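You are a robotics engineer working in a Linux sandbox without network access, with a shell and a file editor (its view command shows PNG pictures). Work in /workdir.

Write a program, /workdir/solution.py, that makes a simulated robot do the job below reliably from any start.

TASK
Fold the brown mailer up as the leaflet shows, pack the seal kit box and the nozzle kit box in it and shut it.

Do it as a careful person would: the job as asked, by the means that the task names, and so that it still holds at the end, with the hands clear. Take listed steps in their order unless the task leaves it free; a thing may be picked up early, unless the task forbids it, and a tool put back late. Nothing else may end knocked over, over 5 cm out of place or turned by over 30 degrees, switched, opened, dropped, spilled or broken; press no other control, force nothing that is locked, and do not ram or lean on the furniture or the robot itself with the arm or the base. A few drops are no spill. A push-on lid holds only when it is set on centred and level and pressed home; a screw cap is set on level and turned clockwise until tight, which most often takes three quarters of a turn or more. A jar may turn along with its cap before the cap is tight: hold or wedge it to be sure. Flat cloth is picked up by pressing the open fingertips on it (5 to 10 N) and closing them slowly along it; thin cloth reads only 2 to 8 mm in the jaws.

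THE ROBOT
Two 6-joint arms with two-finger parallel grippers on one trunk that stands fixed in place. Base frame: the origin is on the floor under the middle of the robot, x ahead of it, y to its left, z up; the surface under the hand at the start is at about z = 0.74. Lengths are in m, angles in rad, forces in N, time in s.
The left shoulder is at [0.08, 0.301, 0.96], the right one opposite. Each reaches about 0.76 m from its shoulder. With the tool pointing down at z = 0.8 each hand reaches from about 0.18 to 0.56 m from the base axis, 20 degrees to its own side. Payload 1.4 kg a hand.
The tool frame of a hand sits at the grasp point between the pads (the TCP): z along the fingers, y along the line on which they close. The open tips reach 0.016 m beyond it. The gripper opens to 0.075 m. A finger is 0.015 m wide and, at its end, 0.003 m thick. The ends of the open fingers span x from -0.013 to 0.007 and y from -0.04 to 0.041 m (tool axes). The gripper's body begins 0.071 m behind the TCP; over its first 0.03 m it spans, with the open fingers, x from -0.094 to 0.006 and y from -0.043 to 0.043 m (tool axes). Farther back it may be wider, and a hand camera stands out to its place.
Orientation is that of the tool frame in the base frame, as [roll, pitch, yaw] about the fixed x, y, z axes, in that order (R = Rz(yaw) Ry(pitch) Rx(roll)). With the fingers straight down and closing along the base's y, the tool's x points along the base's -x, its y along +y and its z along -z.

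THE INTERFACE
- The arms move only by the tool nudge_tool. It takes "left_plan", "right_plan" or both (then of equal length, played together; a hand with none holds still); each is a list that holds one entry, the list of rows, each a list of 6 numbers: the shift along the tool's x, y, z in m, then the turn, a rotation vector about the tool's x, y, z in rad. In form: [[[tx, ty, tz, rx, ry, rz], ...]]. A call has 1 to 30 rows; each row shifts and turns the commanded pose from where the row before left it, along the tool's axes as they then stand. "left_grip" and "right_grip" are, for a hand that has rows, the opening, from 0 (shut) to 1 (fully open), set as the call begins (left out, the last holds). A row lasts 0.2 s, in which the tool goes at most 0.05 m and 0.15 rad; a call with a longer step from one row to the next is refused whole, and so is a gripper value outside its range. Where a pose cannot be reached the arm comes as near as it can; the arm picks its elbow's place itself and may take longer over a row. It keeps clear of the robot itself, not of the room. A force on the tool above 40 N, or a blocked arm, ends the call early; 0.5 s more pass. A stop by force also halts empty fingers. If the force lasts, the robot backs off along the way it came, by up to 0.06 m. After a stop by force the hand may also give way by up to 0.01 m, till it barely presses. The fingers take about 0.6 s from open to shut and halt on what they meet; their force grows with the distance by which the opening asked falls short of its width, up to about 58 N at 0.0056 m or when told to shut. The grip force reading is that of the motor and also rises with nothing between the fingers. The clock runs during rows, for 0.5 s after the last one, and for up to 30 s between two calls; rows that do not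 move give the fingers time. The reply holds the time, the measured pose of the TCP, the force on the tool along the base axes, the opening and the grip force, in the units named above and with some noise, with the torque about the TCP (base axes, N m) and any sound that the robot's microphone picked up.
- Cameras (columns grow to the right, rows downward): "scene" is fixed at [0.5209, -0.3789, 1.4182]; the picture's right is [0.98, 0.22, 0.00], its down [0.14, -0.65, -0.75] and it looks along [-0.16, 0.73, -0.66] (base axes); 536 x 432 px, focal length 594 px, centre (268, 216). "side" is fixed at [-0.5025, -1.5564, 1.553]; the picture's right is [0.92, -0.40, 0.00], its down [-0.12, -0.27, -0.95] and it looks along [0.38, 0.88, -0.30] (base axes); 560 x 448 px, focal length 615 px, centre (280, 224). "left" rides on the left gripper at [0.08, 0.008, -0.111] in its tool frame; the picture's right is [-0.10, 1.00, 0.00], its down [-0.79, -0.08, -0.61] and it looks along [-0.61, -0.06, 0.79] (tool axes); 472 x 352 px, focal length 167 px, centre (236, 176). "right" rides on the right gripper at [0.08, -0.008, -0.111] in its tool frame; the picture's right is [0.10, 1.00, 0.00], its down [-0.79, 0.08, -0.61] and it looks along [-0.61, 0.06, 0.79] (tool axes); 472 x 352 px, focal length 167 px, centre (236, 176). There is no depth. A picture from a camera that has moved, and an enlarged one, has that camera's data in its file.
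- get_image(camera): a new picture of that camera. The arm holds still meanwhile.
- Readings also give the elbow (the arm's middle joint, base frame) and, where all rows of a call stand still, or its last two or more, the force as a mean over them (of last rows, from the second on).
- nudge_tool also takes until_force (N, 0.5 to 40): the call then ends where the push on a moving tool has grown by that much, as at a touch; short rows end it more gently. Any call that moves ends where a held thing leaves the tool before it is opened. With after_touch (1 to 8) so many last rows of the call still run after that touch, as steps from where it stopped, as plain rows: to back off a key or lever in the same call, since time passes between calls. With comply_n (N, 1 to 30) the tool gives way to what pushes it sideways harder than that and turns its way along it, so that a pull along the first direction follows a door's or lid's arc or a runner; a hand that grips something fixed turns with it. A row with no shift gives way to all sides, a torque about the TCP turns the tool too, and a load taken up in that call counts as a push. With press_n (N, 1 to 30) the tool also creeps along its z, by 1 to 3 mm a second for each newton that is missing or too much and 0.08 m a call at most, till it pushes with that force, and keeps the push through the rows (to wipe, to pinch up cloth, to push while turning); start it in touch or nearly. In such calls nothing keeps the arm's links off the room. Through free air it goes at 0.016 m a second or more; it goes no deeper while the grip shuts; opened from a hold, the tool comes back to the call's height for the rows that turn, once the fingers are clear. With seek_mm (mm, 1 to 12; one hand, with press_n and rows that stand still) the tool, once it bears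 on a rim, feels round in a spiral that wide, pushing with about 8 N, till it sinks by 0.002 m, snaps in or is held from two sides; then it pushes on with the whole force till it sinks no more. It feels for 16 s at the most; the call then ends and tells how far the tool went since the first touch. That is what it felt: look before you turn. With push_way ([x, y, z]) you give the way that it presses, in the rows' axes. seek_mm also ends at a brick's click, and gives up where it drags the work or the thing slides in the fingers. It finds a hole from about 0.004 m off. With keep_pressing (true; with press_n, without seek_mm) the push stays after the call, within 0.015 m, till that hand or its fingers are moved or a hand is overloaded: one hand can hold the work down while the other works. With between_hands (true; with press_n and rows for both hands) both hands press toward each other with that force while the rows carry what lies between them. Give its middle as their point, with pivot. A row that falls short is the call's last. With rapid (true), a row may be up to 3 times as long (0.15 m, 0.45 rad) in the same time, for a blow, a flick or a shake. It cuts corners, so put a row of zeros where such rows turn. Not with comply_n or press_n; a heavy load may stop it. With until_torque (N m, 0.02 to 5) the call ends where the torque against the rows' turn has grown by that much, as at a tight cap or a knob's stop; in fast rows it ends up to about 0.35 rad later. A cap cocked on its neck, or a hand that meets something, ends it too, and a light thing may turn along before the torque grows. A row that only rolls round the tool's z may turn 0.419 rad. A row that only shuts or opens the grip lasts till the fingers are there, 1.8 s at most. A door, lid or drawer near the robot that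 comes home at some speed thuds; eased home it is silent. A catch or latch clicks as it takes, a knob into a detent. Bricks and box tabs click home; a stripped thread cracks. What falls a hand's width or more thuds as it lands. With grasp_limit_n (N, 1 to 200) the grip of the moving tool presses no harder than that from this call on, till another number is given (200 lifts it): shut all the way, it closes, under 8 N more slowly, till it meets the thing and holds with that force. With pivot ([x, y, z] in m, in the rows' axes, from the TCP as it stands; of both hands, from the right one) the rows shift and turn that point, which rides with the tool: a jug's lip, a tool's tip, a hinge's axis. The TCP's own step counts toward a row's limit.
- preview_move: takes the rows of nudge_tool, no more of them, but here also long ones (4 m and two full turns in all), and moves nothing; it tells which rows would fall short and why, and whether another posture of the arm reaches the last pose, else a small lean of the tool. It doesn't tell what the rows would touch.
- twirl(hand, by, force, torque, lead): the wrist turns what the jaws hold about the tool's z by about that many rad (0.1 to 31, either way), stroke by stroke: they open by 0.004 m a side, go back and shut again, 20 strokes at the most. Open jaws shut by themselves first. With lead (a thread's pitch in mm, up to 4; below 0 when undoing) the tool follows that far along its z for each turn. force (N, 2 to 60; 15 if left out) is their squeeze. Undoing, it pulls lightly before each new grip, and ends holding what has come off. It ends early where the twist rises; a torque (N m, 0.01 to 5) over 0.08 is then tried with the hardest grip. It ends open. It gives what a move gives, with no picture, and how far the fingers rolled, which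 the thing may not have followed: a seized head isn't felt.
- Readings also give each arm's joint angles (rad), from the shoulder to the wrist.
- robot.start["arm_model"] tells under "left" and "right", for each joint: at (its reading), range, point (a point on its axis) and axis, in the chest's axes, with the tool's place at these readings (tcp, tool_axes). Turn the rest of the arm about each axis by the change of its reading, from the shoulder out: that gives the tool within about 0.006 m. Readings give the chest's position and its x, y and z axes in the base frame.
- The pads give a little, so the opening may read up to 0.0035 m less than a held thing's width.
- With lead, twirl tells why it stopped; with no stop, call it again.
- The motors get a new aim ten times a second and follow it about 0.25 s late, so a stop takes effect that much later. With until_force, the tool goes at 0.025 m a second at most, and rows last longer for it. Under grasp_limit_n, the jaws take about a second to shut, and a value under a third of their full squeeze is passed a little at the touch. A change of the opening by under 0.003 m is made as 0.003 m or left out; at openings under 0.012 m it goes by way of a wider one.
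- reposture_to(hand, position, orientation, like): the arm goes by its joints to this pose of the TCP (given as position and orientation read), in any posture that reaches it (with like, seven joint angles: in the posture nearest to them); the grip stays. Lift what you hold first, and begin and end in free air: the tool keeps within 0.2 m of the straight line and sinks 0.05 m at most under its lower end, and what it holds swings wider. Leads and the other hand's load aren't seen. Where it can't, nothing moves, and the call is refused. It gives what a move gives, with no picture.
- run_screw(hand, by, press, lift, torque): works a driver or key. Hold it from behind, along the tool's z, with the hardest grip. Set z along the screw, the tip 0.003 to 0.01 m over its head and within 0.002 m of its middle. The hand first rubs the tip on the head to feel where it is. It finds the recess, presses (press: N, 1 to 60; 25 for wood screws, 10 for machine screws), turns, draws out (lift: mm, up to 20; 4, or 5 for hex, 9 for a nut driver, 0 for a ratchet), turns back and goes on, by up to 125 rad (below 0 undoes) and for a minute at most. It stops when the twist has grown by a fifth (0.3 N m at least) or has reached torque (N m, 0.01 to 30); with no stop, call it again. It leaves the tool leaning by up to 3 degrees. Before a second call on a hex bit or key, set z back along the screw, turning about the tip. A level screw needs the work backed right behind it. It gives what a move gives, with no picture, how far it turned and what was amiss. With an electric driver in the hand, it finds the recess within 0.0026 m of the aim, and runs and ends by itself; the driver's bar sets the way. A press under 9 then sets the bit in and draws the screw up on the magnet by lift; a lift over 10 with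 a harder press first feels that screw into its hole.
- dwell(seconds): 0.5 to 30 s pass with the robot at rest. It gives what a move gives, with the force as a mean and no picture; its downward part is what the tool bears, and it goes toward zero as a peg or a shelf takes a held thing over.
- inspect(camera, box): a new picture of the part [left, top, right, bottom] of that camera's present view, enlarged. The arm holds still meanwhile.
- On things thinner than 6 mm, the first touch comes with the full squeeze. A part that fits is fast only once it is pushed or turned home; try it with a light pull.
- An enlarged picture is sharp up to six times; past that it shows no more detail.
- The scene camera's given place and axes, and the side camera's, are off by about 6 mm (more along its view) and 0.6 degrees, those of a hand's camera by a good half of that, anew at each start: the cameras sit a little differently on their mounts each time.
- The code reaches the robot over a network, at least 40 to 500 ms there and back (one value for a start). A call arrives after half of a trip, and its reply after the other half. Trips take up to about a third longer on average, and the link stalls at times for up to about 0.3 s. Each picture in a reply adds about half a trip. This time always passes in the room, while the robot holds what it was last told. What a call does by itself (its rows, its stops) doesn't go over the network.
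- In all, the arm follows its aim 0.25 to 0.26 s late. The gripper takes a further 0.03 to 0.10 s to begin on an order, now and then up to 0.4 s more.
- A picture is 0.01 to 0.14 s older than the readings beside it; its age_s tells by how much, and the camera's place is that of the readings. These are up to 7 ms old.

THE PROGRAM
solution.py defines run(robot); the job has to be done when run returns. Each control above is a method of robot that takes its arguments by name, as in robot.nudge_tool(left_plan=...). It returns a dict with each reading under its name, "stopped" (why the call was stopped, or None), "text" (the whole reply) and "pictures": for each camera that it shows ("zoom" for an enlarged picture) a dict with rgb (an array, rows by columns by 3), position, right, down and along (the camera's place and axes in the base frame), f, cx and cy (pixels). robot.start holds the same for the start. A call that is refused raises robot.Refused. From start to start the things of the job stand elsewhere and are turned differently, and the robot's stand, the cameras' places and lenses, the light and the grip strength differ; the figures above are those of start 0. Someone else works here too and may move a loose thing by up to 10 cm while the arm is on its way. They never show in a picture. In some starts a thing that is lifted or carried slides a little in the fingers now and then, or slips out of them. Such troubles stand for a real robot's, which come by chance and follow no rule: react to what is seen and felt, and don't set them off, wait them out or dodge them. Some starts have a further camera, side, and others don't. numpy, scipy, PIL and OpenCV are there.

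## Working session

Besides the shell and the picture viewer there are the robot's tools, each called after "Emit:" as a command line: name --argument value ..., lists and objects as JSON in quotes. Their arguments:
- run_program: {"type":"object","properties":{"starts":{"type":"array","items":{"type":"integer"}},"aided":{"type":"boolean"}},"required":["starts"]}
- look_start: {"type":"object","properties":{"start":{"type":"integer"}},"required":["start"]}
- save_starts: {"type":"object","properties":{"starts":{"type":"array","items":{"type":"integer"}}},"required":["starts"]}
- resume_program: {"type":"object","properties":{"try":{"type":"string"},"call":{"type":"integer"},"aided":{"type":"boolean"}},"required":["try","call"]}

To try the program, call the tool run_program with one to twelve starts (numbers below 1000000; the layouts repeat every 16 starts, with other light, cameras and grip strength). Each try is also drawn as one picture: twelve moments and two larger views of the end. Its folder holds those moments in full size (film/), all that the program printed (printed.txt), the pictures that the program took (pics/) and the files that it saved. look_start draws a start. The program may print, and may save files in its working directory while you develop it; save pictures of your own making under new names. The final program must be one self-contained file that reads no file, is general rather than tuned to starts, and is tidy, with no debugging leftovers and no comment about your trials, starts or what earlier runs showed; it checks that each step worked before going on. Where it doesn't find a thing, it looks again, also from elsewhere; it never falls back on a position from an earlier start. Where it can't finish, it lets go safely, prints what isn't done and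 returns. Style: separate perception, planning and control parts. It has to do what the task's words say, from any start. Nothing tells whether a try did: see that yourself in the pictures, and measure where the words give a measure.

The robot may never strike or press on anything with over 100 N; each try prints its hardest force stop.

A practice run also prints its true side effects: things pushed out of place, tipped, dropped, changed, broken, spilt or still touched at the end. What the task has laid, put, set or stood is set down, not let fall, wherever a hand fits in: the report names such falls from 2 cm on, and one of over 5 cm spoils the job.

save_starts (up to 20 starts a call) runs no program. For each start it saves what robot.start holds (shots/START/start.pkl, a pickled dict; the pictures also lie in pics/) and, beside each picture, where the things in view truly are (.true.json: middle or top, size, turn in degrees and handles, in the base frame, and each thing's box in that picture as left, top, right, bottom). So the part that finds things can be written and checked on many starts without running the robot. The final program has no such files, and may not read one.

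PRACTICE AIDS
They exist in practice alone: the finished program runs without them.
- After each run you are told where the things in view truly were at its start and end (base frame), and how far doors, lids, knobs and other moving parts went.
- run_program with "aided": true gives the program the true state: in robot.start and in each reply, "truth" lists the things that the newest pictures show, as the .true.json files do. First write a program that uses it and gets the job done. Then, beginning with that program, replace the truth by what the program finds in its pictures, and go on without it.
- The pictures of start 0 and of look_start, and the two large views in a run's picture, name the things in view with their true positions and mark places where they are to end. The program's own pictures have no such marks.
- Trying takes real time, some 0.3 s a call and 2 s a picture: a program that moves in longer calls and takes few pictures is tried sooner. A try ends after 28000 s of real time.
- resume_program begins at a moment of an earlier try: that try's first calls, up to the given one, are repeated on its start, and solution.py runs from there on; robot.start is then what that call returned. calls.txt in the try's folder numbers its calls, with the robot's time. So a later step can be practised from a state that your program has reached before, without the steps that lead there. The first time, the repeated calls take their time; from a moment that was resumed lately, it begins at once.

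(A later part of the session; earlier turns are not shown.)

```bash
cd /workdir; wc -l p/*.py dev/*.py
```

```text
   175 p/a_base.py
   122 p/b_arm.py
    92 p/c_mailer.py
    59 p/d_calib.py
   309 p/e_see.py
   430 p/f_plan.py
   648 p/g_strokes.py
   177 p/h_control.py
   253 p/i_hands.py
   148 p/j_job.py
     2 dev/all.py
     1 dev/f1.py
   132 dev/harness.py
  2548 total
```

```bash
cd /workdir; cat p/a_base.py p/b_arm.py p/c_mailer.py
```

```text
"""Fold the brown mailer, pack the two kit boxes in it and shut it.

Parts: geometry (arms, mailer), perception, planning, control, and the job itself.
Lengths are in mm and angles in degrees, except for joint angles (rad) and at the robot's interface.
A pose is a 4x4 matrix. A hand's pose has the tool's axes and sits midway between the fingertips.
"""
import itertools
import re
from dataclasses import dataclass, field, replace
from functools import cached_property, lru_cache, partial

import cv2
import numpy as np
from scipy import ndimage
from scipy.optimize import least_squares
from scipy.spatial import ConvexHull, cKDTree
from scipy.spatial.transform import Rotation

HANDS = ("left", "right")
OTHER = {"left": "right", "right": "left"}
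X, Y, Z = np.eye(3)
TABLE_Z = 740.0


class Trouble(Exception):
    """A step of the job cannot be done or did not work."""


# ======================================================================================
# Geometry: poses and solids. These functions take stacks of poses as well as single ones.
# ======================================================================================

def vec(*values):
    return np.array(values, float)


def unit(v):
    return v / np.linalg.norm(v, axis=-1, keepdims=True)


def sin(degrees):
    return np.sin(np.radians(degrees))


def cos(degrees):
    return np.cos(np.radians(degrees))


def wrap(degrees, period=360):
    return (degrees + period / 2) % period - period / 2


def heading(degrees):
    return np.stack([cos(degrees), sin(degrees), np.zeros_like(degrees)], -1)


SKEW = np.cross(np.eye(3)[:, None], np.eye(3)).transpose(0, 2, 1).reshape(3, 9)


def rotation(axis, rad):
    """The pose of a turn about a unit axis through the origin."""
    k = (axis @ SKEW).reshape(np.shape(axis)[:-1] + (3, 3))
    rad = np.asarray(rad, float)[..., None, None]
    return pose(axes=np.eye(3) + np.sin(rad) * k + (1 - np.cos(rad)) * (k @ k))


def turn(axis, degrees):
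    return rotation(axis, np.radians(degrees))


def from_rotvec(v):
    return pose(axes=cv2.Rodrigues(np.asarray(v, float))[0])


def to_rotvec(p):
    return Rotation.from_matrix(p[..., :3, :3]).as_rotvec()


def pose(point=(0, 0, 0), axes=np.eye(3)):
    result = np.zeros(np.broadcast_shapes(np.shape(point)[:-1], axes.shape[:-2]) + (4, 4))
    result[..., :3, :3], result[..., :3, 3], result[..., 3, 3] = axes[..., :3, :3], point, 1
    return result


def place_of(p):
    return p[..., :3, 3]


def inverse(p):
    return pose(axes=p.swapaxes(-1, -2)) @ pose(-place_of(p))


def apply(p, points):
    points = np.asarray(points)
    return points @ p[..., :3, :3].swapaxes(-1, -2) + (place_of(p) if points.ndim == 1 else p[..., None, :3, 3])


def on_table(x, y, yaw):
    return pose(np.stack([x, y, np.full(np.shape(x), TABLE_Z)], -1), turn(Z, yaw))


def yaw_of(p):
    return np.degrees(np.arctan2(p[..., 1, 0], p[..., 0, 0]))


def blend(a, b, t):
    return pose(place_of(a + t * (b - a)), a @ from_rotvec(t * to_rotvec(inverse(a) @ b)))


def apart(a, b):
    """Distance and angle between two poses."""
    cosine = ((a * b)[..., :3, :3].sum((-1, -2)) - 1) / 2
    return np.linalg.norm(place_of(a - b), axis=-1), np.degrees(np.arccos(np.clip(cosine, -1, 1)))


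def grid(*ranges):
    """Every combination of the given values, one array for each range."""
    return [values.ravel() for values in np.meshgrid(*(np.asarray(r, float) for r in ranges), indexing="ij")]


def along_edges(corners, step, closed=True):
    """Points on a polygon's edges, at most `step` apart."""
    corners = np.asarray(corners, float)
    ends = np.roll(corners, -1, 0) if closed else corners[1:]
    return np.vstack([np.linspace(a, b, int(np.linalg.norm(b - a) / step) + 1, endpoint=False)
                      for a, b in zip(corners, ends)])


def block(low, high):
    return np.array(list(itertools.product(*zip(low, high))), float)


def rod(start, end, radius):
    start, end = vec(*start), vec(*end)
    way = unit(end - start)
    ring = apply(turn(way, np.arange(22.5, 360, 45)), unit(np.cross(way, X if abs(way[0]) < .8 else Y))) * radius * 1.05
    return np.vstack([start + ring, end + ring])


class Solid:
    """A union of convex pieces, with points on its edges and a table of distances around it."""

    def __init__(self, pieces, step, cell, reach):
        self.hulls, self.cell, self.reach = [ConvexHull(corners) for corners in pieces], cell, reach
        points = []
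        for corners, hull in zip(pieces, self.hulls):
            points.append(corners[hull.vertices])
            for face, (simplex, neighbours) in enumerate(zip(hull.simplices, hull.neighbors)):
                for k, other in enumerate(neighbours):
                    if other > face and hull.equations[face, :3] @ hull.equations[other, :3] < .999:
                        points.append(along_edges(corners[np.delete(simplex, k)], step, False)[1:])
        self.points = np.unique(np.vstack(points).round(1), axis=0)
        self.low = self.points.min(0) - reach - cell

    @cached_property
    def table(self):
        x, y, z = np.ix_(*(np.arange(a, b + self.reach + 2 * self.cell, self.cell, dtype=np.float32)
                           for a, b in zip(self.low, self.points.max(0))))
        table = np.float32(self.reach)
        for hull in self.hulls:
            piece = np.float32(-np.inf)
            for a, b, c, d in np.unique(hull.equations.round(4), axis=0).astype(np.float32):
                piece = np.maximum(piece, a * x + b * y + (c * z + d))
            table = np.minimum(table, piece)
        return table

    def distance(self, places, points):
        """Least signed distance of the points from the solid at each of its places, `reach` at the most."""
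        if not len(points):
            return np.full(places.shape[:-2], float(self.reach))
        to_cells = (pose(self.cell / 2 - self.low) @ inverse(places))[..., :3, :].astype(np.float32) / self.cell
        cells = (to_cells @ np.c_[points, np.ones(len(points))].T.astype(np.float32)).astype(np.int32)
        return self.table.ravel()[np.ravel_multi_index(tuple(np.moveaxis(cells, -2, 0)), self.table.shape, "clip")].min(-1)


# ======================================================================================
# Geometry: the arms
# ======================================================================================

SHOULDER = {"left": vec(60, 300, 960), "right": vec(60, -300, 960)}
MIRROR = {"left": -1, "right": 1}
UPPER_ARM, FOREARM, WRIST_DROP = 264.0, vec(245, 0, 60), 74.0
TCP_TO_TIP = 16.0
TIP_TO_WRIST = vec(-44, 0, -166.3 - TCP_TO_TIP)
TOOL_DOWN = turn(Y, 180)
JOINT_LOW = vec(-2.583, -1.535, .035, -1.535, .035, -2.059)
JOINT_HIGH = vec(3.019, 2.059, 3.054, 1.535, 3.106, 2.059)
JOINT_STIFFNESS = vec(80, 80, 80, 10, 10, 10) * 1000      # N mm / rad
FULL_OPENING = 75.0
TIP_HALF_WIDTH, TIP_THICKNESS = 6.0, 2.3


def links(hand, q, stretch=(0, 0)):
    """Poses of the upper arm, the forearm, the wrist and the hand at joint angles q."""
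    s, q = MIRROR[hand], np.moveaxis(q, -1, 0)
    upper = pose(SHOULDER[hand]) @ rotation(Z, s * q[0]) @ pose(20 * X) @ rotation(Y, q[1])
    fore = upper @ pose((UPPER_ARM + stretch[0]) * Z) @ rotation(Y, q[2] - np.pi / 2)
    wrist = fore @ pose(FOREARM + stretch[1] * X) @ rotation(Y, q[3] - np.pi / 2) @ pose(-WRIST_DROP * Z)
    tool = wrist @ rotation(X, -s * (q[4] - np.pi / 2)) @ rotation(Z, -s * q[5]) @ TOOL_DOWN @ pose(-TIP_TO_WRIST)
    return upper, fore, wrist, tool


def forward(hand, q):
    return links(hand, q)[3]


def solve(hand, target):
    """Joint angles for a hand pose."""
    s = MIRROR[hand]
    w = np.moveaxis(apply(target, TIP_TO_WRIST) - SHOULDER[hand], -1, 0)
    swing = np.arctan2(w[1], w[0])
    m = np.moveaxis(rotation(Z, -swing) @ target @ TOOL_DOWN, (-2, -1), (0, 1))
    lean, pitch, roll = -np.arcsin(np.clip(m[1, 2], -1, 1)), np.arctan2(m[0, 2], m[2, 2]), np.arctan2(m[1, 0], m[1, 1])
    out, up = np.hypot(w[0], w[1]) - 20 + WRIST_DROP * np.sin(pitch), w[2] + WRIST_DROP * np.cos(pitch)
    fore = np.linalg.norm(FOREARM)
    bend = np.arccos(np.clip((out ** 2 + up ** 2 - UPPER_ARM ** 2 - fore ** 2) / (2 * UPPER_ARM * fore), -1, 1))
    q1 = np.arctan2(out, up) - np.arctan2(fore * np.sin(bend), UPPER_ARM + fore * np.cos(bend))
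    q2 = bend + np.arctan2(FOREARM[2], FOREARM[0])
    return np.stack([s * swing, q1, q2, pitch + np.pi - q1 - q2, np.pi / 2 - s * lean, -s * roll], -1)


def joint_margin(q):
    """How far the joints are from their limits and the elbow from straight (rad; below 0: out of reach)."""
    return np.minimum(np.minimum(q - JOINT_LOW, JOINT_HIGH - q).min(-1), (q[..., 2] - .45) / 2)


def joint_axes(hand, q):
    """Directions of the six joint axes, a point on each, and the hand's pose."""
    s = MIRROR[hand]
    upper, fore, wrist, tool = links(hand, q)
    side = upper[:3, 1]
    axes = np.array([s * Z, side, side, side, -s * wrist[:3, 0], s * tool[:3, 2]])
    points = np.array([SHOULDER[hand], place_of(upper), place_of(fore), apply(fore, FOREARM), place_of(wrist), place_of(wrist)])
    return axes, points, tool


def give(hand, q, force, at, moment):
    """How far the soft joints yield when this point of the hand exerts this force, and the hand this moment."""
    axes, points, tool = joint_axes(hand, q)
    return (np.cross(axes, apply(tool, at) - points) @ force + axes @ moment) / JOINT_STIFFNESS


def gravity_torque(hand, q):
    """The joints' load in N m."""
    axes, o, tool = joint_axes(hand, q)
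    masses = [(1.2, (o[1] + o[2]) / 2, 2), (1.0, (o[2] + o[3]) / 2, 3), (.45, (o[3] + o[4]) / 2, 4),
              (.4, o[4], 5), (.7, apply(tool, (-40, 0, -106)), 6)]
    torque = np.zeros(6)
    for mass, centre, carried_by in masses:
        lever = (centre - o[:carried_by]) / 1000
        torque[:carried_by] += 9.81 * mass * (lever[:, 0] * axes[:carried_by, 1] - lever[:, 1] * axes[:carried_by, 0])
    return torque


def finger_pieces():
    """A finger, its pad in the plane y = 0 and its back toward +y."""
    def slab(outline):
        thickness = np.interp([-z for _, z in outline], [0, 31, 82], [TIP_THICKNESS, 7.5, 21])
        return np.array([(x, y, z) for (x, z), t in zip(outline, thickness) for y in (0, t)])
    return [slab([(6.3, 0), (-6, 0), (-31, -31), (6.3, -31)]),
            slab([(6.3, -31), (-31, -31), (-63, -63), (-63, -87), (6.3, -87)]),
            slab([(-63, -63), (-94, -73), (-94, -87), (-63, -87)])]


FINGER = Solid(finger_pieces(), 20, 1, 48)
PALM = Solid([block((-94, -43, -117), (6, 43, -87)), rod((-44, 0, -116), (-44, 0, -211), 29), block((-94, -10, -146), (-73, 10, -116)),
              block((72, -21, -150), (102, 21, -120)), block((-15, -12, -146), (80, 12, -130))], 25, 2.5, 60)
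WRIST = Solid([rod((8, 0, 0), (70, 0, 0), 29), block((20, -30, 0), (50, 30, 74)), rod((0, -35, 74), (0, 35, 74), 32)], 25, 4, 76)
FORE = Solid([rod((0, -40, 0), (0, 40, 0), 40), rod((30, 0, 58), (245, 0, 60), 30)], 25, 4, 76)
TRUNK_FRONT, TRUNK_TOP = 152.0, 853.0


def finger_parts(tool, opening):
    """Solids with their places."""
    shift = pose(np.multiply.outer(opening / 2, Y))
    return [(FINGER, tool @ shift), (FINGER, tool @ np.diag([1., -1, 1, 1]) @ shift)]


def arm_parts(hand, q, opening):
    """Two fingers, the palm, the wrist and the forearm."""
    _, fore, wrist, tool = links(hand, q)
    return finger_parts(tool, opening) + [(PALM, tool), (WRIST, wrist), (FORE, fore)]


def parts_points(parts):
    return np.concatenate([apply(places, solid.points) for solid, places in parts], -2)


def arm_points(parts):
    """Points on the hand, and points on the wrist and forearm."""
    return parts_points(parts[:3]).reshape(-1, 3), parts_points(parts[3:]).reshape(-1, 3)


def parts_distance(parts, points):
    return np.min([solid.distance(places, points) for solid, places in parts], 0)




# ======================================================================================
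# Geometry: the mailer
# Its frame lies on the table under the middle of the floor panel: x to the right, y toward the lid.
# ======================================================================================

BOARD = 3.0
HALF_DEPTH, WALL_HEIGHT = 51.5, 63.1
EAR_X, OUTER_X, TOP_X, INNER_X, INNER_END = 85.0, 88.0, 151.3, 158.0, 218.4
LID_Y, WING_X, TUCK_Y, TUCK_END = 114.6, 76.5, 214.0, 271.0
SIDES = {"left": -1, "right": 1}


@dataclass
class Panel:
    """One stiff panel: its outline on the flat blank and the crease that joins it to its parent."""
    outline: np.ndarray
    parent: str = None
    hinge: tuple = (0, 0)
    outward: tuple = (0, 1)

    def __post_init__(self):
        self.outline = np.array(self.outline, float)
        if cv2.contourArea(self.outline.astype(np.float32), True) < 0:
            self.outline = self.outline[::-1]
        self.out, self.pivot = vec(*self.outward, 0), vec(*self.hinge, BOARD / 2)
        self.axis = np.cross(self.out, Z)
        lattice = np.stack(grid(*[np.arange(-120, 120, 6)] * 2), 1) @ turn(Z, 17)[:2, :2] + self.outline.mean(0)
        inside = [p for p in lattice if cv2.pointPolygonTest(self.outline.astype(np.float32), p, True) > 2]
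        flat = np.vstack([along_edges(self.outline, 4), np.reshape(inside, (-1, 2))])
        self.points = np.c_[flat, np.full(len(flat), BOARD / 2)]

    def covers(self, points):
        """Whether these points of the flat blank lie within the panel's hull."""
        sides = ConvexHull(self.outline).equations
        return (points @ sides[:, :2].T + sides[:, 2] < 0).all(-1)

    def fold(self, angle):
        return pose(self.pivot) @ turn(self.axis, angle) @ pose(-self.pivot)


def symmetric(half):
    return half + [(-x, y) for x, y in reversed(half)]


def make_panels():
    notch = [(11, -LID_Y), (9.5, -109.1), (5.5, -105.1), (.1, -103.6)]
    panels = {
        "floor": Panel(symmetric([(OUTER_X, -HALF_DEPTH), (OUTER_X, HALF_DEPTH)])),
        "front": Panel(symmetric([(85.3, -HALF_DEPTH), (85.3, -LID_Y)] + notch), "floor", (0, -HALF_DEPTH), (0, -1)),
        "back": Panel(symmetric([(85.3, HALF_DEPTH), (85.3, LID_Y), (77.5, LID_Y)]), "floor", (0, HALF_DEPTH)),
        "lid": Panel(symmetric([(77.5, LID_Y), (77.5, 117.6), (77.5, 208), (77.5, 214.5), (72.3, 214.5)]), "back", (0, LID_Y)),
        "tuck": Panel(symmetric([(72.3, 214.5), (72.3, 250), (70.6, 257.5), (66, 264.5), (58.8, 269.3),
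                                 (51.5, TUCK_END)]), "lid", (0, TUCK_Y))}
    ear = vec((85.3, 54.7), (131.8, 54.7), (131.8, 96.5), (107, 111), (85.3, 112.3))
    wing = vec((77.5, 117.6), (84, 118.1), (92.5, 120.7), (103.7, 127.7), (113, 136), (121.8, 146.5),
               (130.6, 159.5), (130.6, 188.5), (77.5, 208))
    outer = vec((OUTER_X, -53), (TOP_X, -53), (TOP_X, -48.6), (TOP_X, 48.6), (TOP_X, 53), (OUTER_X, 53))
    top = vec((TOP_X, -48.6), (INNER_X, -48.3), (INNER_X, 48.3), (TOP_X, 48.6))
    inner = vec((INNER_X, -48.3), (INNER_END, -45.6), (INNER_END, -10.5), (221.2, -8), (221.2, 8),
                (INNER_END, 10.5), (INNER_END, 45.6), (INNER_X, 48.3))
    for side, s in SIDES.items():
        for name, outline, parent, hinge_x in [
                ("front ear", ear * (1, -1), "front", EAR_X), ("back ear", ear, "back", EAR_X),
                ("wing", wing, "lid", WING_X), ("outer", outer, "floor", OUTER_X),
                ("top", top, side + " outer", TOP_X), ("inner", inner, side + " top", INNER_X)]:
            panels[f"{side} {name}"] = Panel(outline * (s, 1), parent, (s * hinge_x, 0), (s, 0))
    return panels


PANELS = make_panels()


def panel_poses(angles):
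    """Where each panel of the flat blank has gone at these crease angles, in the mailer's frame.

    An entry "place" among the angles moves the whole mailer.
    """
    poses = {"floor": angles.get("place", np.eye(4))}
    for name, panel in PANELS.items():
        if panel.parent:
            angle = angles.get(name, 0)
            poses[name] = poses[panel.parent] @ panel.fold(angle) if angle else poses[panel.parent]
    return poses


def card_points(angles, names=PANELS):
    poses = panel_poses(angles)
    return np.vstack([np.zeros((0, 3))] + [apply(poses[name], PANELS[name].points) for name in names])
```

```bash
cd /workdir; cat p/d_calib.py p/e_see.py
```

```text
# ======================================================================================
# Perception: where the hands truly are
# ======================================================================================

class ArmModel:
    """Maps an arm's readings to the true pose of its hand and camera, and true poses to commands.

    Parameters: joint offsets (6), shift (3) and tilt (2) of the shoulder, link lengths (2), sag per load (4),
    play in the wrist (2), shift (3) and turn (3) of the camera on its mount.
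    """
    USUAL = np.r_[[0] * 10, -.012, -1.7, -2, .0005, 0, .004, .003, .002, .001, [0] * 6]
    SPREAD = np.r_[[.05] * 6, [12] * 3, [.015] * 2, 2, 2, .001, .001, .003, .004, .0015, .0015, [4] * 3, [.006] * 3]

    def __init__(self, hand, mount):
        self.hand, self.mount, self.values = hand, mount, self.USUAL.copy()
        self.sightings = []

    def tool(self, q, values=None, load=None):
        v = self.values if values is None else values
        load = gravity_torque(self.hand, q) if load is None else load
        q = q + v[:6]
        q[..., 1:5] += v[13:17] * (load[..., 1:5] - (7, 5, 0, 0))
        q[..., 3:5] += v[17:19] * np.tanh(load[..., 3:5] / .03)
        base = pose(SHOULDER[self.hand] + v[6:9]) @ rotation(X, v[9]) @ rotation(Y, v[10]) @ pose(-SHOULDER[self.hand])
        return base @ links(self.hand, q, v[11:13])[3]

    def camera(self, q, values=None, load=None):
        v = self.values if values is None else values
        return self.tool(q, v, load) @ pose(v[19:22]) @ self.mount @ from_rotvec(v[22:25])

    def command(self, target):
        """The joint readings at which the hand is truly at this pose."""
        aim = target
        for _ in range(4):
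            q = solve(self.hand, aim)
            aim = forward(self.hand, q) @ inverse(self.tool(q)) @ target
        return solve(self.hand, aim)

    def fit(self):
        """Fits the parameters to the sightings: pairs of joint readings and the camera's true pose."""
        q, cameras = map(np.array, zip(*self.sightings))
        load = np.array([gravity_torque(self.hand, joints) for joints in q])

        def misses(steps):
            change = self.mount @ inverse(cameras) @ self.camera(q, self.USUAL + steps * self.SPREAD, load) @ inverse(self.mount)
            return np.r_[np.c_[place_of(change), 200 * to_rotvec(change)].ravel() / .7, steps]

        result = least_squares(misses, (self.values - self.USUAL) / self.SPREAD, loss="soft_l1", f_scale=3)
        self.values = self.USUAL + result.x * self.SPREAD
        return np.linalg.norm(.7 * result.fun[:6 * len(q)].reshape(-1, 6), axis=1)


def frame_error(models):
    """The shift and turn on the table that bring the fitted shoulders back to their known places."""
    left, right = (SHOULDER[hand] + models[hand].values[6:9] * (1, 1, 0) for hand in HANDS)
    middle = (SHOULDER["left"] + SHOULDER["right"]) / 2
    return pose(middle) @ rotation(Z, np.arctan2(*(left - right)[:2])) @ pose(-(left + right) / 2)


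# ======================================================================================
# Perception: pictures
# ======================================================================================

class View:
    """A picture with the true pose of its camera and what its colours show."""
    CARD, TABLE = .37, -.31         # log(red / blue) in white light

    def __init__(self, picture, camera, spread=(0, 0)):
        self.camera, self.f, self.centre = camera, picture["f"], vec(picture["cx"], picture["cy"]) - .5
        self.spread = np.repeat(vec(*spread), 3)        # how far the camera's pose may be off, in mm and degrees
        red, green, blue = np.log(cv2.GaussianBlur(picture["rgb"].astype(np.float32), (0, 0), .7) + 8).transpose(2, 0, 1)
        casts, some = np.arange(-.1, .24, .01), (red - blue)[::4, ::4]
        votes = [sum(np.sqrt((np.abs(some - cast - tone) < .03).sum()) for tone in (self.CARD, self.TABLE)) for cast in casts]
        self.warmth, self.light = red - blue - np.float32(casts[np.argmax(votes)]), (red + green + blue) / 3
        self.tint = green - (red + blue) / 2
        self.card = (self.warmth > .19) & (self.warmth < .85) & (np.abs(self.tint - .07) < .13)
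        self.table = (np.abs(self.warmth - self.TABLE) < .13) & (np.abs(self.tint - .02) < .09)
        self.white = (np.abs(self.warmth) < .18) & (self.light > np.median(self.light[self.table | self.card]) + .2)
        self.evidence = self.card.astype(np.float32) - self.table

    def pixels(self, points, camera=None):
        local = apply(inverse(self.camera if camera is None else camera), points)
        return self.centre + self.f * local[..., :2] / np.maximum(local[..., 2:], 1)

    @staticmethod
    def sample(image, pixels, outside=np.nan):
        return cv2.remap(image.astype(np.float32, copy=False), np.atleast_3d(pixels).astype(np.float32), None,
                         cv2.INTER_LINEAR, borderValue=outside)

    def from_above(self, image, cells, height=0.0):
        """The image laid out on a map of the plane at this height above the table."""
        points = np.concatenate([cells, np.full(cells.shape[:2] + (1,), TABLE_Z + height)], -1)
        return self.sample(image, self.pixels(points), 0)

    def covered(self, image, solids, camera):
        """The image summed over the outline of convex solids, given by their corners, in mm^2."""
        mask = np.zeros(image.shape, np.uint8)
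        for corners in np.rint(np.clip(self.pixels(solids, camera), -2e3, 2e3) * 16).astype(np.int32):
            cv2.fillConvexPoly(mask, cv2.convexHull(corners), 1, shift=4)
        return cv2.mean(image, mask)[0] * cv2.countNonZero(mask) * (apply(inverse(camera), solids[0].mean(0))[2] / self.f) ** 2


def map_cells(cell, low=(-200, -900), high=(1100, 900)):
    """The middles of the cells of a map of the table's plane."""
    return np.stack(np.meshgrid(*(np.arange(a + cell / 2, b, cell) for a, b in zip(low, high)), indexing="ij"), -1)


def match_outline(evidence, cells, outline_at, yaws):
    """The pose at which an outline holds the most evidence and has the least round it, and its score (1 at best)."""
    found = []
    for yaw in yaws:
        inside = (outline_at(yaw) > 0).astype(np.float32)
        pattern = 1.6 * inside - .6 * cv2.dilate(inside, np.ones((9, 9)))
        scores = cv2.matchTemplate(evidence, pattern, cv2.TM_CCORR) / np.abs(pattern).sum()
        found.append((scores.max(), *cells[tuple(np.add(np.unravel_index(scores.argmax(), scores.shape), len(pattern) // 2))], yaw))
    score, *place = max(found)
    return on_table(*vec(*place)), score


def draw_map(outlines, cell, yaw, reach):
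    """Outlines as a map round their origin; each cell holds the number of its outline, counted from 1."""
    cells = np.zeros((2 * round(reach / cell) + 1,) * 2, np.uint8)
    for number, outline in enumerate(outlines, 1):
        corners = (outline @ turn(Z, yaw)[:2, :2].T)[:, ::-1] / cell + len(cells) // 2
        cv2.fillPoly(cells, [np.rint(corners * 16).astype(np.int32)], number, shift=4)
    return cells


def nudged(camera, change):
    return camera @ pose(change[:3], from_rotvec(np.radians(change[3:])))


# ======================================================================================
# Perception: the mailer
# ======================================================================================

def blank_map(cell, yaw=0.0):
    return draw_map([panel.outline for panel in PANELS.values()], cell, yaw, 300)


def find_blank(views):
    """The pose of the flat blank that best explains these pictures, and how well they bear it out."""
    cells = map_cells(5)
    evidence = np.array([view.from_above(view.evidence, cells) for view in views])
    return match_outline(evidence.sum(0) / np.maximum(np.abs(evidence).sum(0), 1), cells, partial(blank_map, 5), range(-180, 180, 3))


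class Rims:
    """Points along the outlines of the flat blank's panels, with the way out of the panel at each."""

    def __init__(self, step):
        rows = []
        for number, panel in enumerate(PANELS.values()):
            for a, b in zip(panel.outline, np.roll(panel.outline, -1, 0)):
                count = int(np.linalg.norm(b - a) / step)
                rows += [(number, *(a + (b - a) * (k + .5) / count), BOARD / 2, *unit(b - a)[::-1] * (1, -1), 0) for k in range(count)]
        rows = np.array(rows)
        self.owner, self.points, self.outward = rows[:, 0].astype(int), rows[:, 1:4], rows[:, 4:]

    def placed(self, poses, which=slice(None), lift=0.0):
        mine = poses[self.owner[which]]
        return np.einsum("nij,nj->ni", mine[:, :3, :3], self.points[which] + np.multiply.outer(lift, Z)) + place_of(mine)

    def contours(self, poses, eye):
        """Those seen from here against something else: their numbers, the face that the contour lies on (as a lift),
        the way across the contour, and whether there is card behind it."""
        points, axes = self.placed(poses), poses[self.owner, :3, :3]
        outward, normal = np.einsum("nij,nj->ni", axes, self.outward), axes[..., 2]
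        across = unit(np.cross(np.cross(normal, outward), points - eye))
        across *= np.where((across * outward).sum(1) < 0, -1, 1)[:, None]
        lift = np.sign((across * normal).sum(1)) * BOARD / 2
        before, behind = np.split(gap_to_card(poses, eye, np.vstack([points - outward, points + lift[:, None] * normal + 2.5 * across])), 2)
        which = np.flatnonzero((before > -4) & (behind > 8))
        return which, lift[which], across[which], np.isfinite(behind[which])


BLANK, RIMS = blank_map(1), Rims(5)
OUTLINES = np.array([np.c_[np.pad(panel.outline, ((0, 12 - len(panel.outline)), (0, 0)), "edge"), np.full(12, BOARD / 2)]
                     for panel in PANELS.values()])


def gap_to_card(poses, eye, points):
    """How far beyond each point the line of sight first meets the card (below 0: in front of it)."""
    back = inverse(poses).astype(np.float32)
    start, way = apply(back, eye.astype(np.float32))[:, None], unit(points - eye).astype(np.float32) @ back[:, :3, :3].swapaxes(1, 2)
    length = (BOARD / 2 - start[..., 2]) / (way[..., 2] + np.float32(1e-7))
    cells = (np.clip(start[..., k] + length * way[..., k] + len(BLANK) / 2, 0, len(BLANK) - 1).astype(np.int32) for k in (0, 1))
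    hit = BLANK[tuple(cells)] == np.arange(1, len(poses) + 1)[:, None]
    return np.where(hit, length, np.inf).min(0) - np.linalg.norm(points - eye, axis=1)


CREASES = list(PANELS)[1:]


class CardFit:
    """Fits the mailer to pictures. The values are x, y, yaw, the crease angles, and six for the error of each camera."""
    SHAPE = 3 + len(CREASES)

    def __init__(self, views, mailer, angles, place_spread=(0, 0), angle_spreads=None):
        self.views = views
        self.expected = np.r_[place_of(mailer)[:2], yaw_of(mailer), [angles.get(name, 0) for name in CREASES], np.zeros(6 * len(views))]
        self.spreads = np.r_[np.repeat(place_spread, (2, 1)), [(angle_spreads or {}).get(name, 0) for name in CREASES],
                             np.ravel([view.spread for view in views])]
        self.values = self.expected.copy()

    @property
    def mailer(self):
        return on_table(*self.values[:3])

    @property
    def angles(self):
        return dict(zip(CREASES, self.values[3:]))

    @staticmethod
    def poses(values):
        return on_table(*values[:3]) @ np.array(list(panel_poses(dict(zip(CREASES, values[3:]))).values()))

    def cameras(self, values):
        return [nudged(view.camera, change) for view, change in zip(self.views, values[self.SHAPE:].reshape(-1, 6))]

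    def overlap(self, values):
        """The area of the mailer's outline that shows as card, less that which shows as table (mm^2 a picture)."""
        solids = apply(self.poses(values), OUTLINES)
        return np.mean([view.covered(view.evidence, solids, camera) for view, camera in zip(self.views, self.cameras(values))])

    def scan(self, index, candidates, score):
        trials = np.tile(self.values, (len(candidates), 1))
        trials[:, index] = candidates
        self.values = max(trials, key=score)

    def edges(self, view, camera, poses, reach):
        """Looks across each contour for its edge in the picture, up to `reach` pixels to either side."""
        which, lift, across, on_card = RIMS.contours(poses, place_of(camera))
        points = RIMS.placed(poses, which, lift)
        pixels = view.pixels(points, camera)
        normals = view.pixels(points + across, camera) - pixels
        scale, normals = np.linalg.norm(normals, axis=1), unit(normals)
        offsets = np.arange(-reach - 2.5, reach + 2.6, .5)
        lines = pixels[:, None] + offsets[:, None] * normals[:, None]
        warmth, light, card = (view.sample(image, lines) for image in (view.warmth, view.light, view.card))
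        step = np.nan_to_num(np.where(on_card[:, None], 2 * np.abs(light[:, :-4] - light[:, 4:]), warmth[:, :-4] - warmth[:, 4:]))
        proper = (card[:, :-10] > .5) & np.where(on_card[:, None], card[:, 10:] > .5, card[:, 10:] < .5)
        strength = np.where(proper, step[:, 3:-3], 0)
        best = (np.minimum(strength, .3) + .3 * strength) * np.exp(-.5 * (offsets[5:-5] / reach) ** 2)
        near = best.argmax(1)[:, None] + np.arange(1, 6)
        weights = np.maximum(np.take_along_axis(step, near, 1), 1e-4) ** 2
        shift = (weights * offsets[near + 2]).sum(1) / weights.sum(1)
        found = np.take_along_axis(strength, near[:, :1] - 1, 1)[:, 0] > .13
        return Edges(which, lift, normals, pixels + shift[:, None] * normals, scale, on_card, found, np.abs(view.sample(view.evidence, pixels[:, None] - 3 * normals[:, None], 0))[:, 0] > .5)

    def misses(self, values, all_edges):
        poses = self.poses(values)
        return np.concatenate([((view.pixels(RIMS.placed(poses, edges.which, edges.lift), camera) - edges.pixels) * edges.normals).sum(1)
                               for view, camera, edges in zip(self.views, self.cameras(values), all_edges)])

    def refine(self, reaches):
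        """Draws the contours onto the edges, looking less far for them each time."""
        free = np.flatnonzero(self.spreads)
        for reach in reaches:
            poses = self.poses(self.values)
            all_edges = [self.edges(view, camera, poses, reach) for view, camera in zip(self.views, self.cameras(self.values))]
            scale, on_card, found, shown = (np.concatenate([getattr(edges, name) for edges in all_edges]) for name in ("scale", "on_card", "found", "shown"))
            misses = self.misses(self.values, all_edges)
            slopes = np.array([self.misses(self.values + .02 * step, all_edges) - misses for step in np.eye(len(self.values))[free]]).T / .02
            change, noise = np.zeros(len(free)), np.hypot(.5, np.where(on_card, 1.5, .4) * scale)
            for _ in range(5):
                weights = found / (noise ** 2 + (misses + slopes @ change) ** 2 / max(1, reach / 5) ** 2) / 4
                information = (slopes.T * weights) @ slopes + np.diag(self.spreads[free] ** -2)
                change = -np.linalg.solve(information, (slopes.T * weights) @ misses + (self.values - self.expected)[free] / self.spreads[free] ** 2)
            self.values[free] += change
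        self.doubts = np.zeros_like(self.values)
        self.doubts[free] = np.sqrt(np.diag(np.linalg.inv(information)))
        met = found & (np.abs(misses + slopes @ change) < 3 * noise)
        self.count, self.agreement = (met & ~on_card).sum(), (met & ~on_card).sum() / max(((shown | met) & ~on_card).sum(), 1)
        self.all_edges, self.met = all_edges, met
        return self


@dataclass
class Edges:
    which: np.ndarray
    lift: np.ndarray
    normals: np.ndarray
    pixels: np.ndarray
    scale: np.ndarray
    on_card: np.ndarray
    found: np.ndarray
    shown: np.ndarray


def locate_camera(view, blank):
    """Corrects the pose of a view's camera by the flat blank. Tells whether the picture allowed that."""
    fit = CardFit([view], blank, {})
    for span in (2, .6):
        for index in range(fit.SHAPE + 3, fit.SHAPE + 6):
            fit.scan(index, fit.values[index] + fit.spreads[index] * np.linspace(-span, span, 13), fit.overlap)
    fit.refine((16, 12, 8, 6, 4, 3, 3))
    locate_camera.fit = fit
    if fit.count < 90 or fit.agreement < .75:
        return False
    view.camera = fit.cameras(fit.values)[0]
    return True


# ======================================================================================
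# Perception: the kit boxes and whatever else is on the table
# ======================================================================================

@dataclass(eq=False)
class Kit:
    """A box to be packed. Its frame lies in the middle of its bottom, x along its length."""
    name: str
    size: tuple
    colour: callable        # tells which pixels of a view have the box's colour
    place: np.ndarray = None

    @property
    def corners(self):
        length, width, height = self.size
        return block((-length / 2, -width / 2, 0), (length / 2, width / 2, height))

    @property
    def outline(self):
        return apply(self.place, self.corners)

    def evidence(self, view):
        own = self.colour(view)
        label = view.white & (cv2.dilate(own.astype(np.uint8), np.ones((3, 3)), iterations=1 + int(view.f / 40)) > 0)
        solid = cv2.morphologyEx((own | label).astype(np.uint8), cv2.MORPH_CLOSE, np.ones((3, 3))) > 0
        return np.where(solid, 1, -np.abs(view.evidence) - .1).astype(np.float32)


def kit_boxes():
    return [Kit("seal kit box", (85, 48, 20), lambda view: (view.warmth < -.5) & (view.light > 3)),
            Kit("nozzle kit box", (95, 42, 20), lambda view: view.tint < -.14)]


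def find_kit(kit, views):
    """The pose of a kit box that lies flat somewhere, and how well the pictures bear it out."""
    cells, outline = map_cells(2.5), cv2.convexHull(kit.corners[:, :2].astype(np.float32))[:, 0]
    evidence = np.array([view.from_above(kit.evidence(view), cells, kit.size[2]) for view in views])
    evidence = evidence.sum(0) / np.maximum(np.abs(evidence).sum(0), 1)
    return match_outline(evidence, cells, partial(draw_map, [outline], 2.5, reach=70), range(0, 180, 10))


def fit_kit(kit, views, place):
    """The pose nearby at which the box's outline best covers its colours, and the share of it that does."""
    images = [kit.evidence(view) for view in views]

    def overlap(place, images=images):
        return sum(view.covered(image, apply(place, kit.corners)[None], view.camera) for view, image in zip(views, images))

    for step in (8, 4, 2, 1, .5):
        moves = [np.eye(4)] + [move for k in (-2, -1, 1, 2) for move in (pose(k * step * X), pose(k * step * Y), turn(Z, k * step))]
        for _ in range(4):
            place = max((place @ move for move in moves), key=overlap)
    return place, overlap(place) / max(overlap(place, [np.abs(image) for image in images]), .5 * overlap(place, [image * 0 + 1 for image in images]), 1)


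def bare_table(views, blank, cell):
    """A map of the places where the pictures show the bare table, or where the flat blank lies."""
    cells = map_cells(cell / 4)
    bare = sum(view.from_above(view.table, cells) for view in views) > (.8 if len(views) < 5 else 1.8)
    on_blank = (cells - place_of(blank)[:2]) @ blank[:2, :2] + len(BLANK) // 2
    bare |= View.sample(cv2.dilate(BLANK, np.ones((13, 13))), on_blank[..., ::-1], 0) > 0
    return cv2.resize(bare.astype(np.float32), None, fx=.25, fy=.25, interpolation=cv2.INTER_AREA) > .75
```

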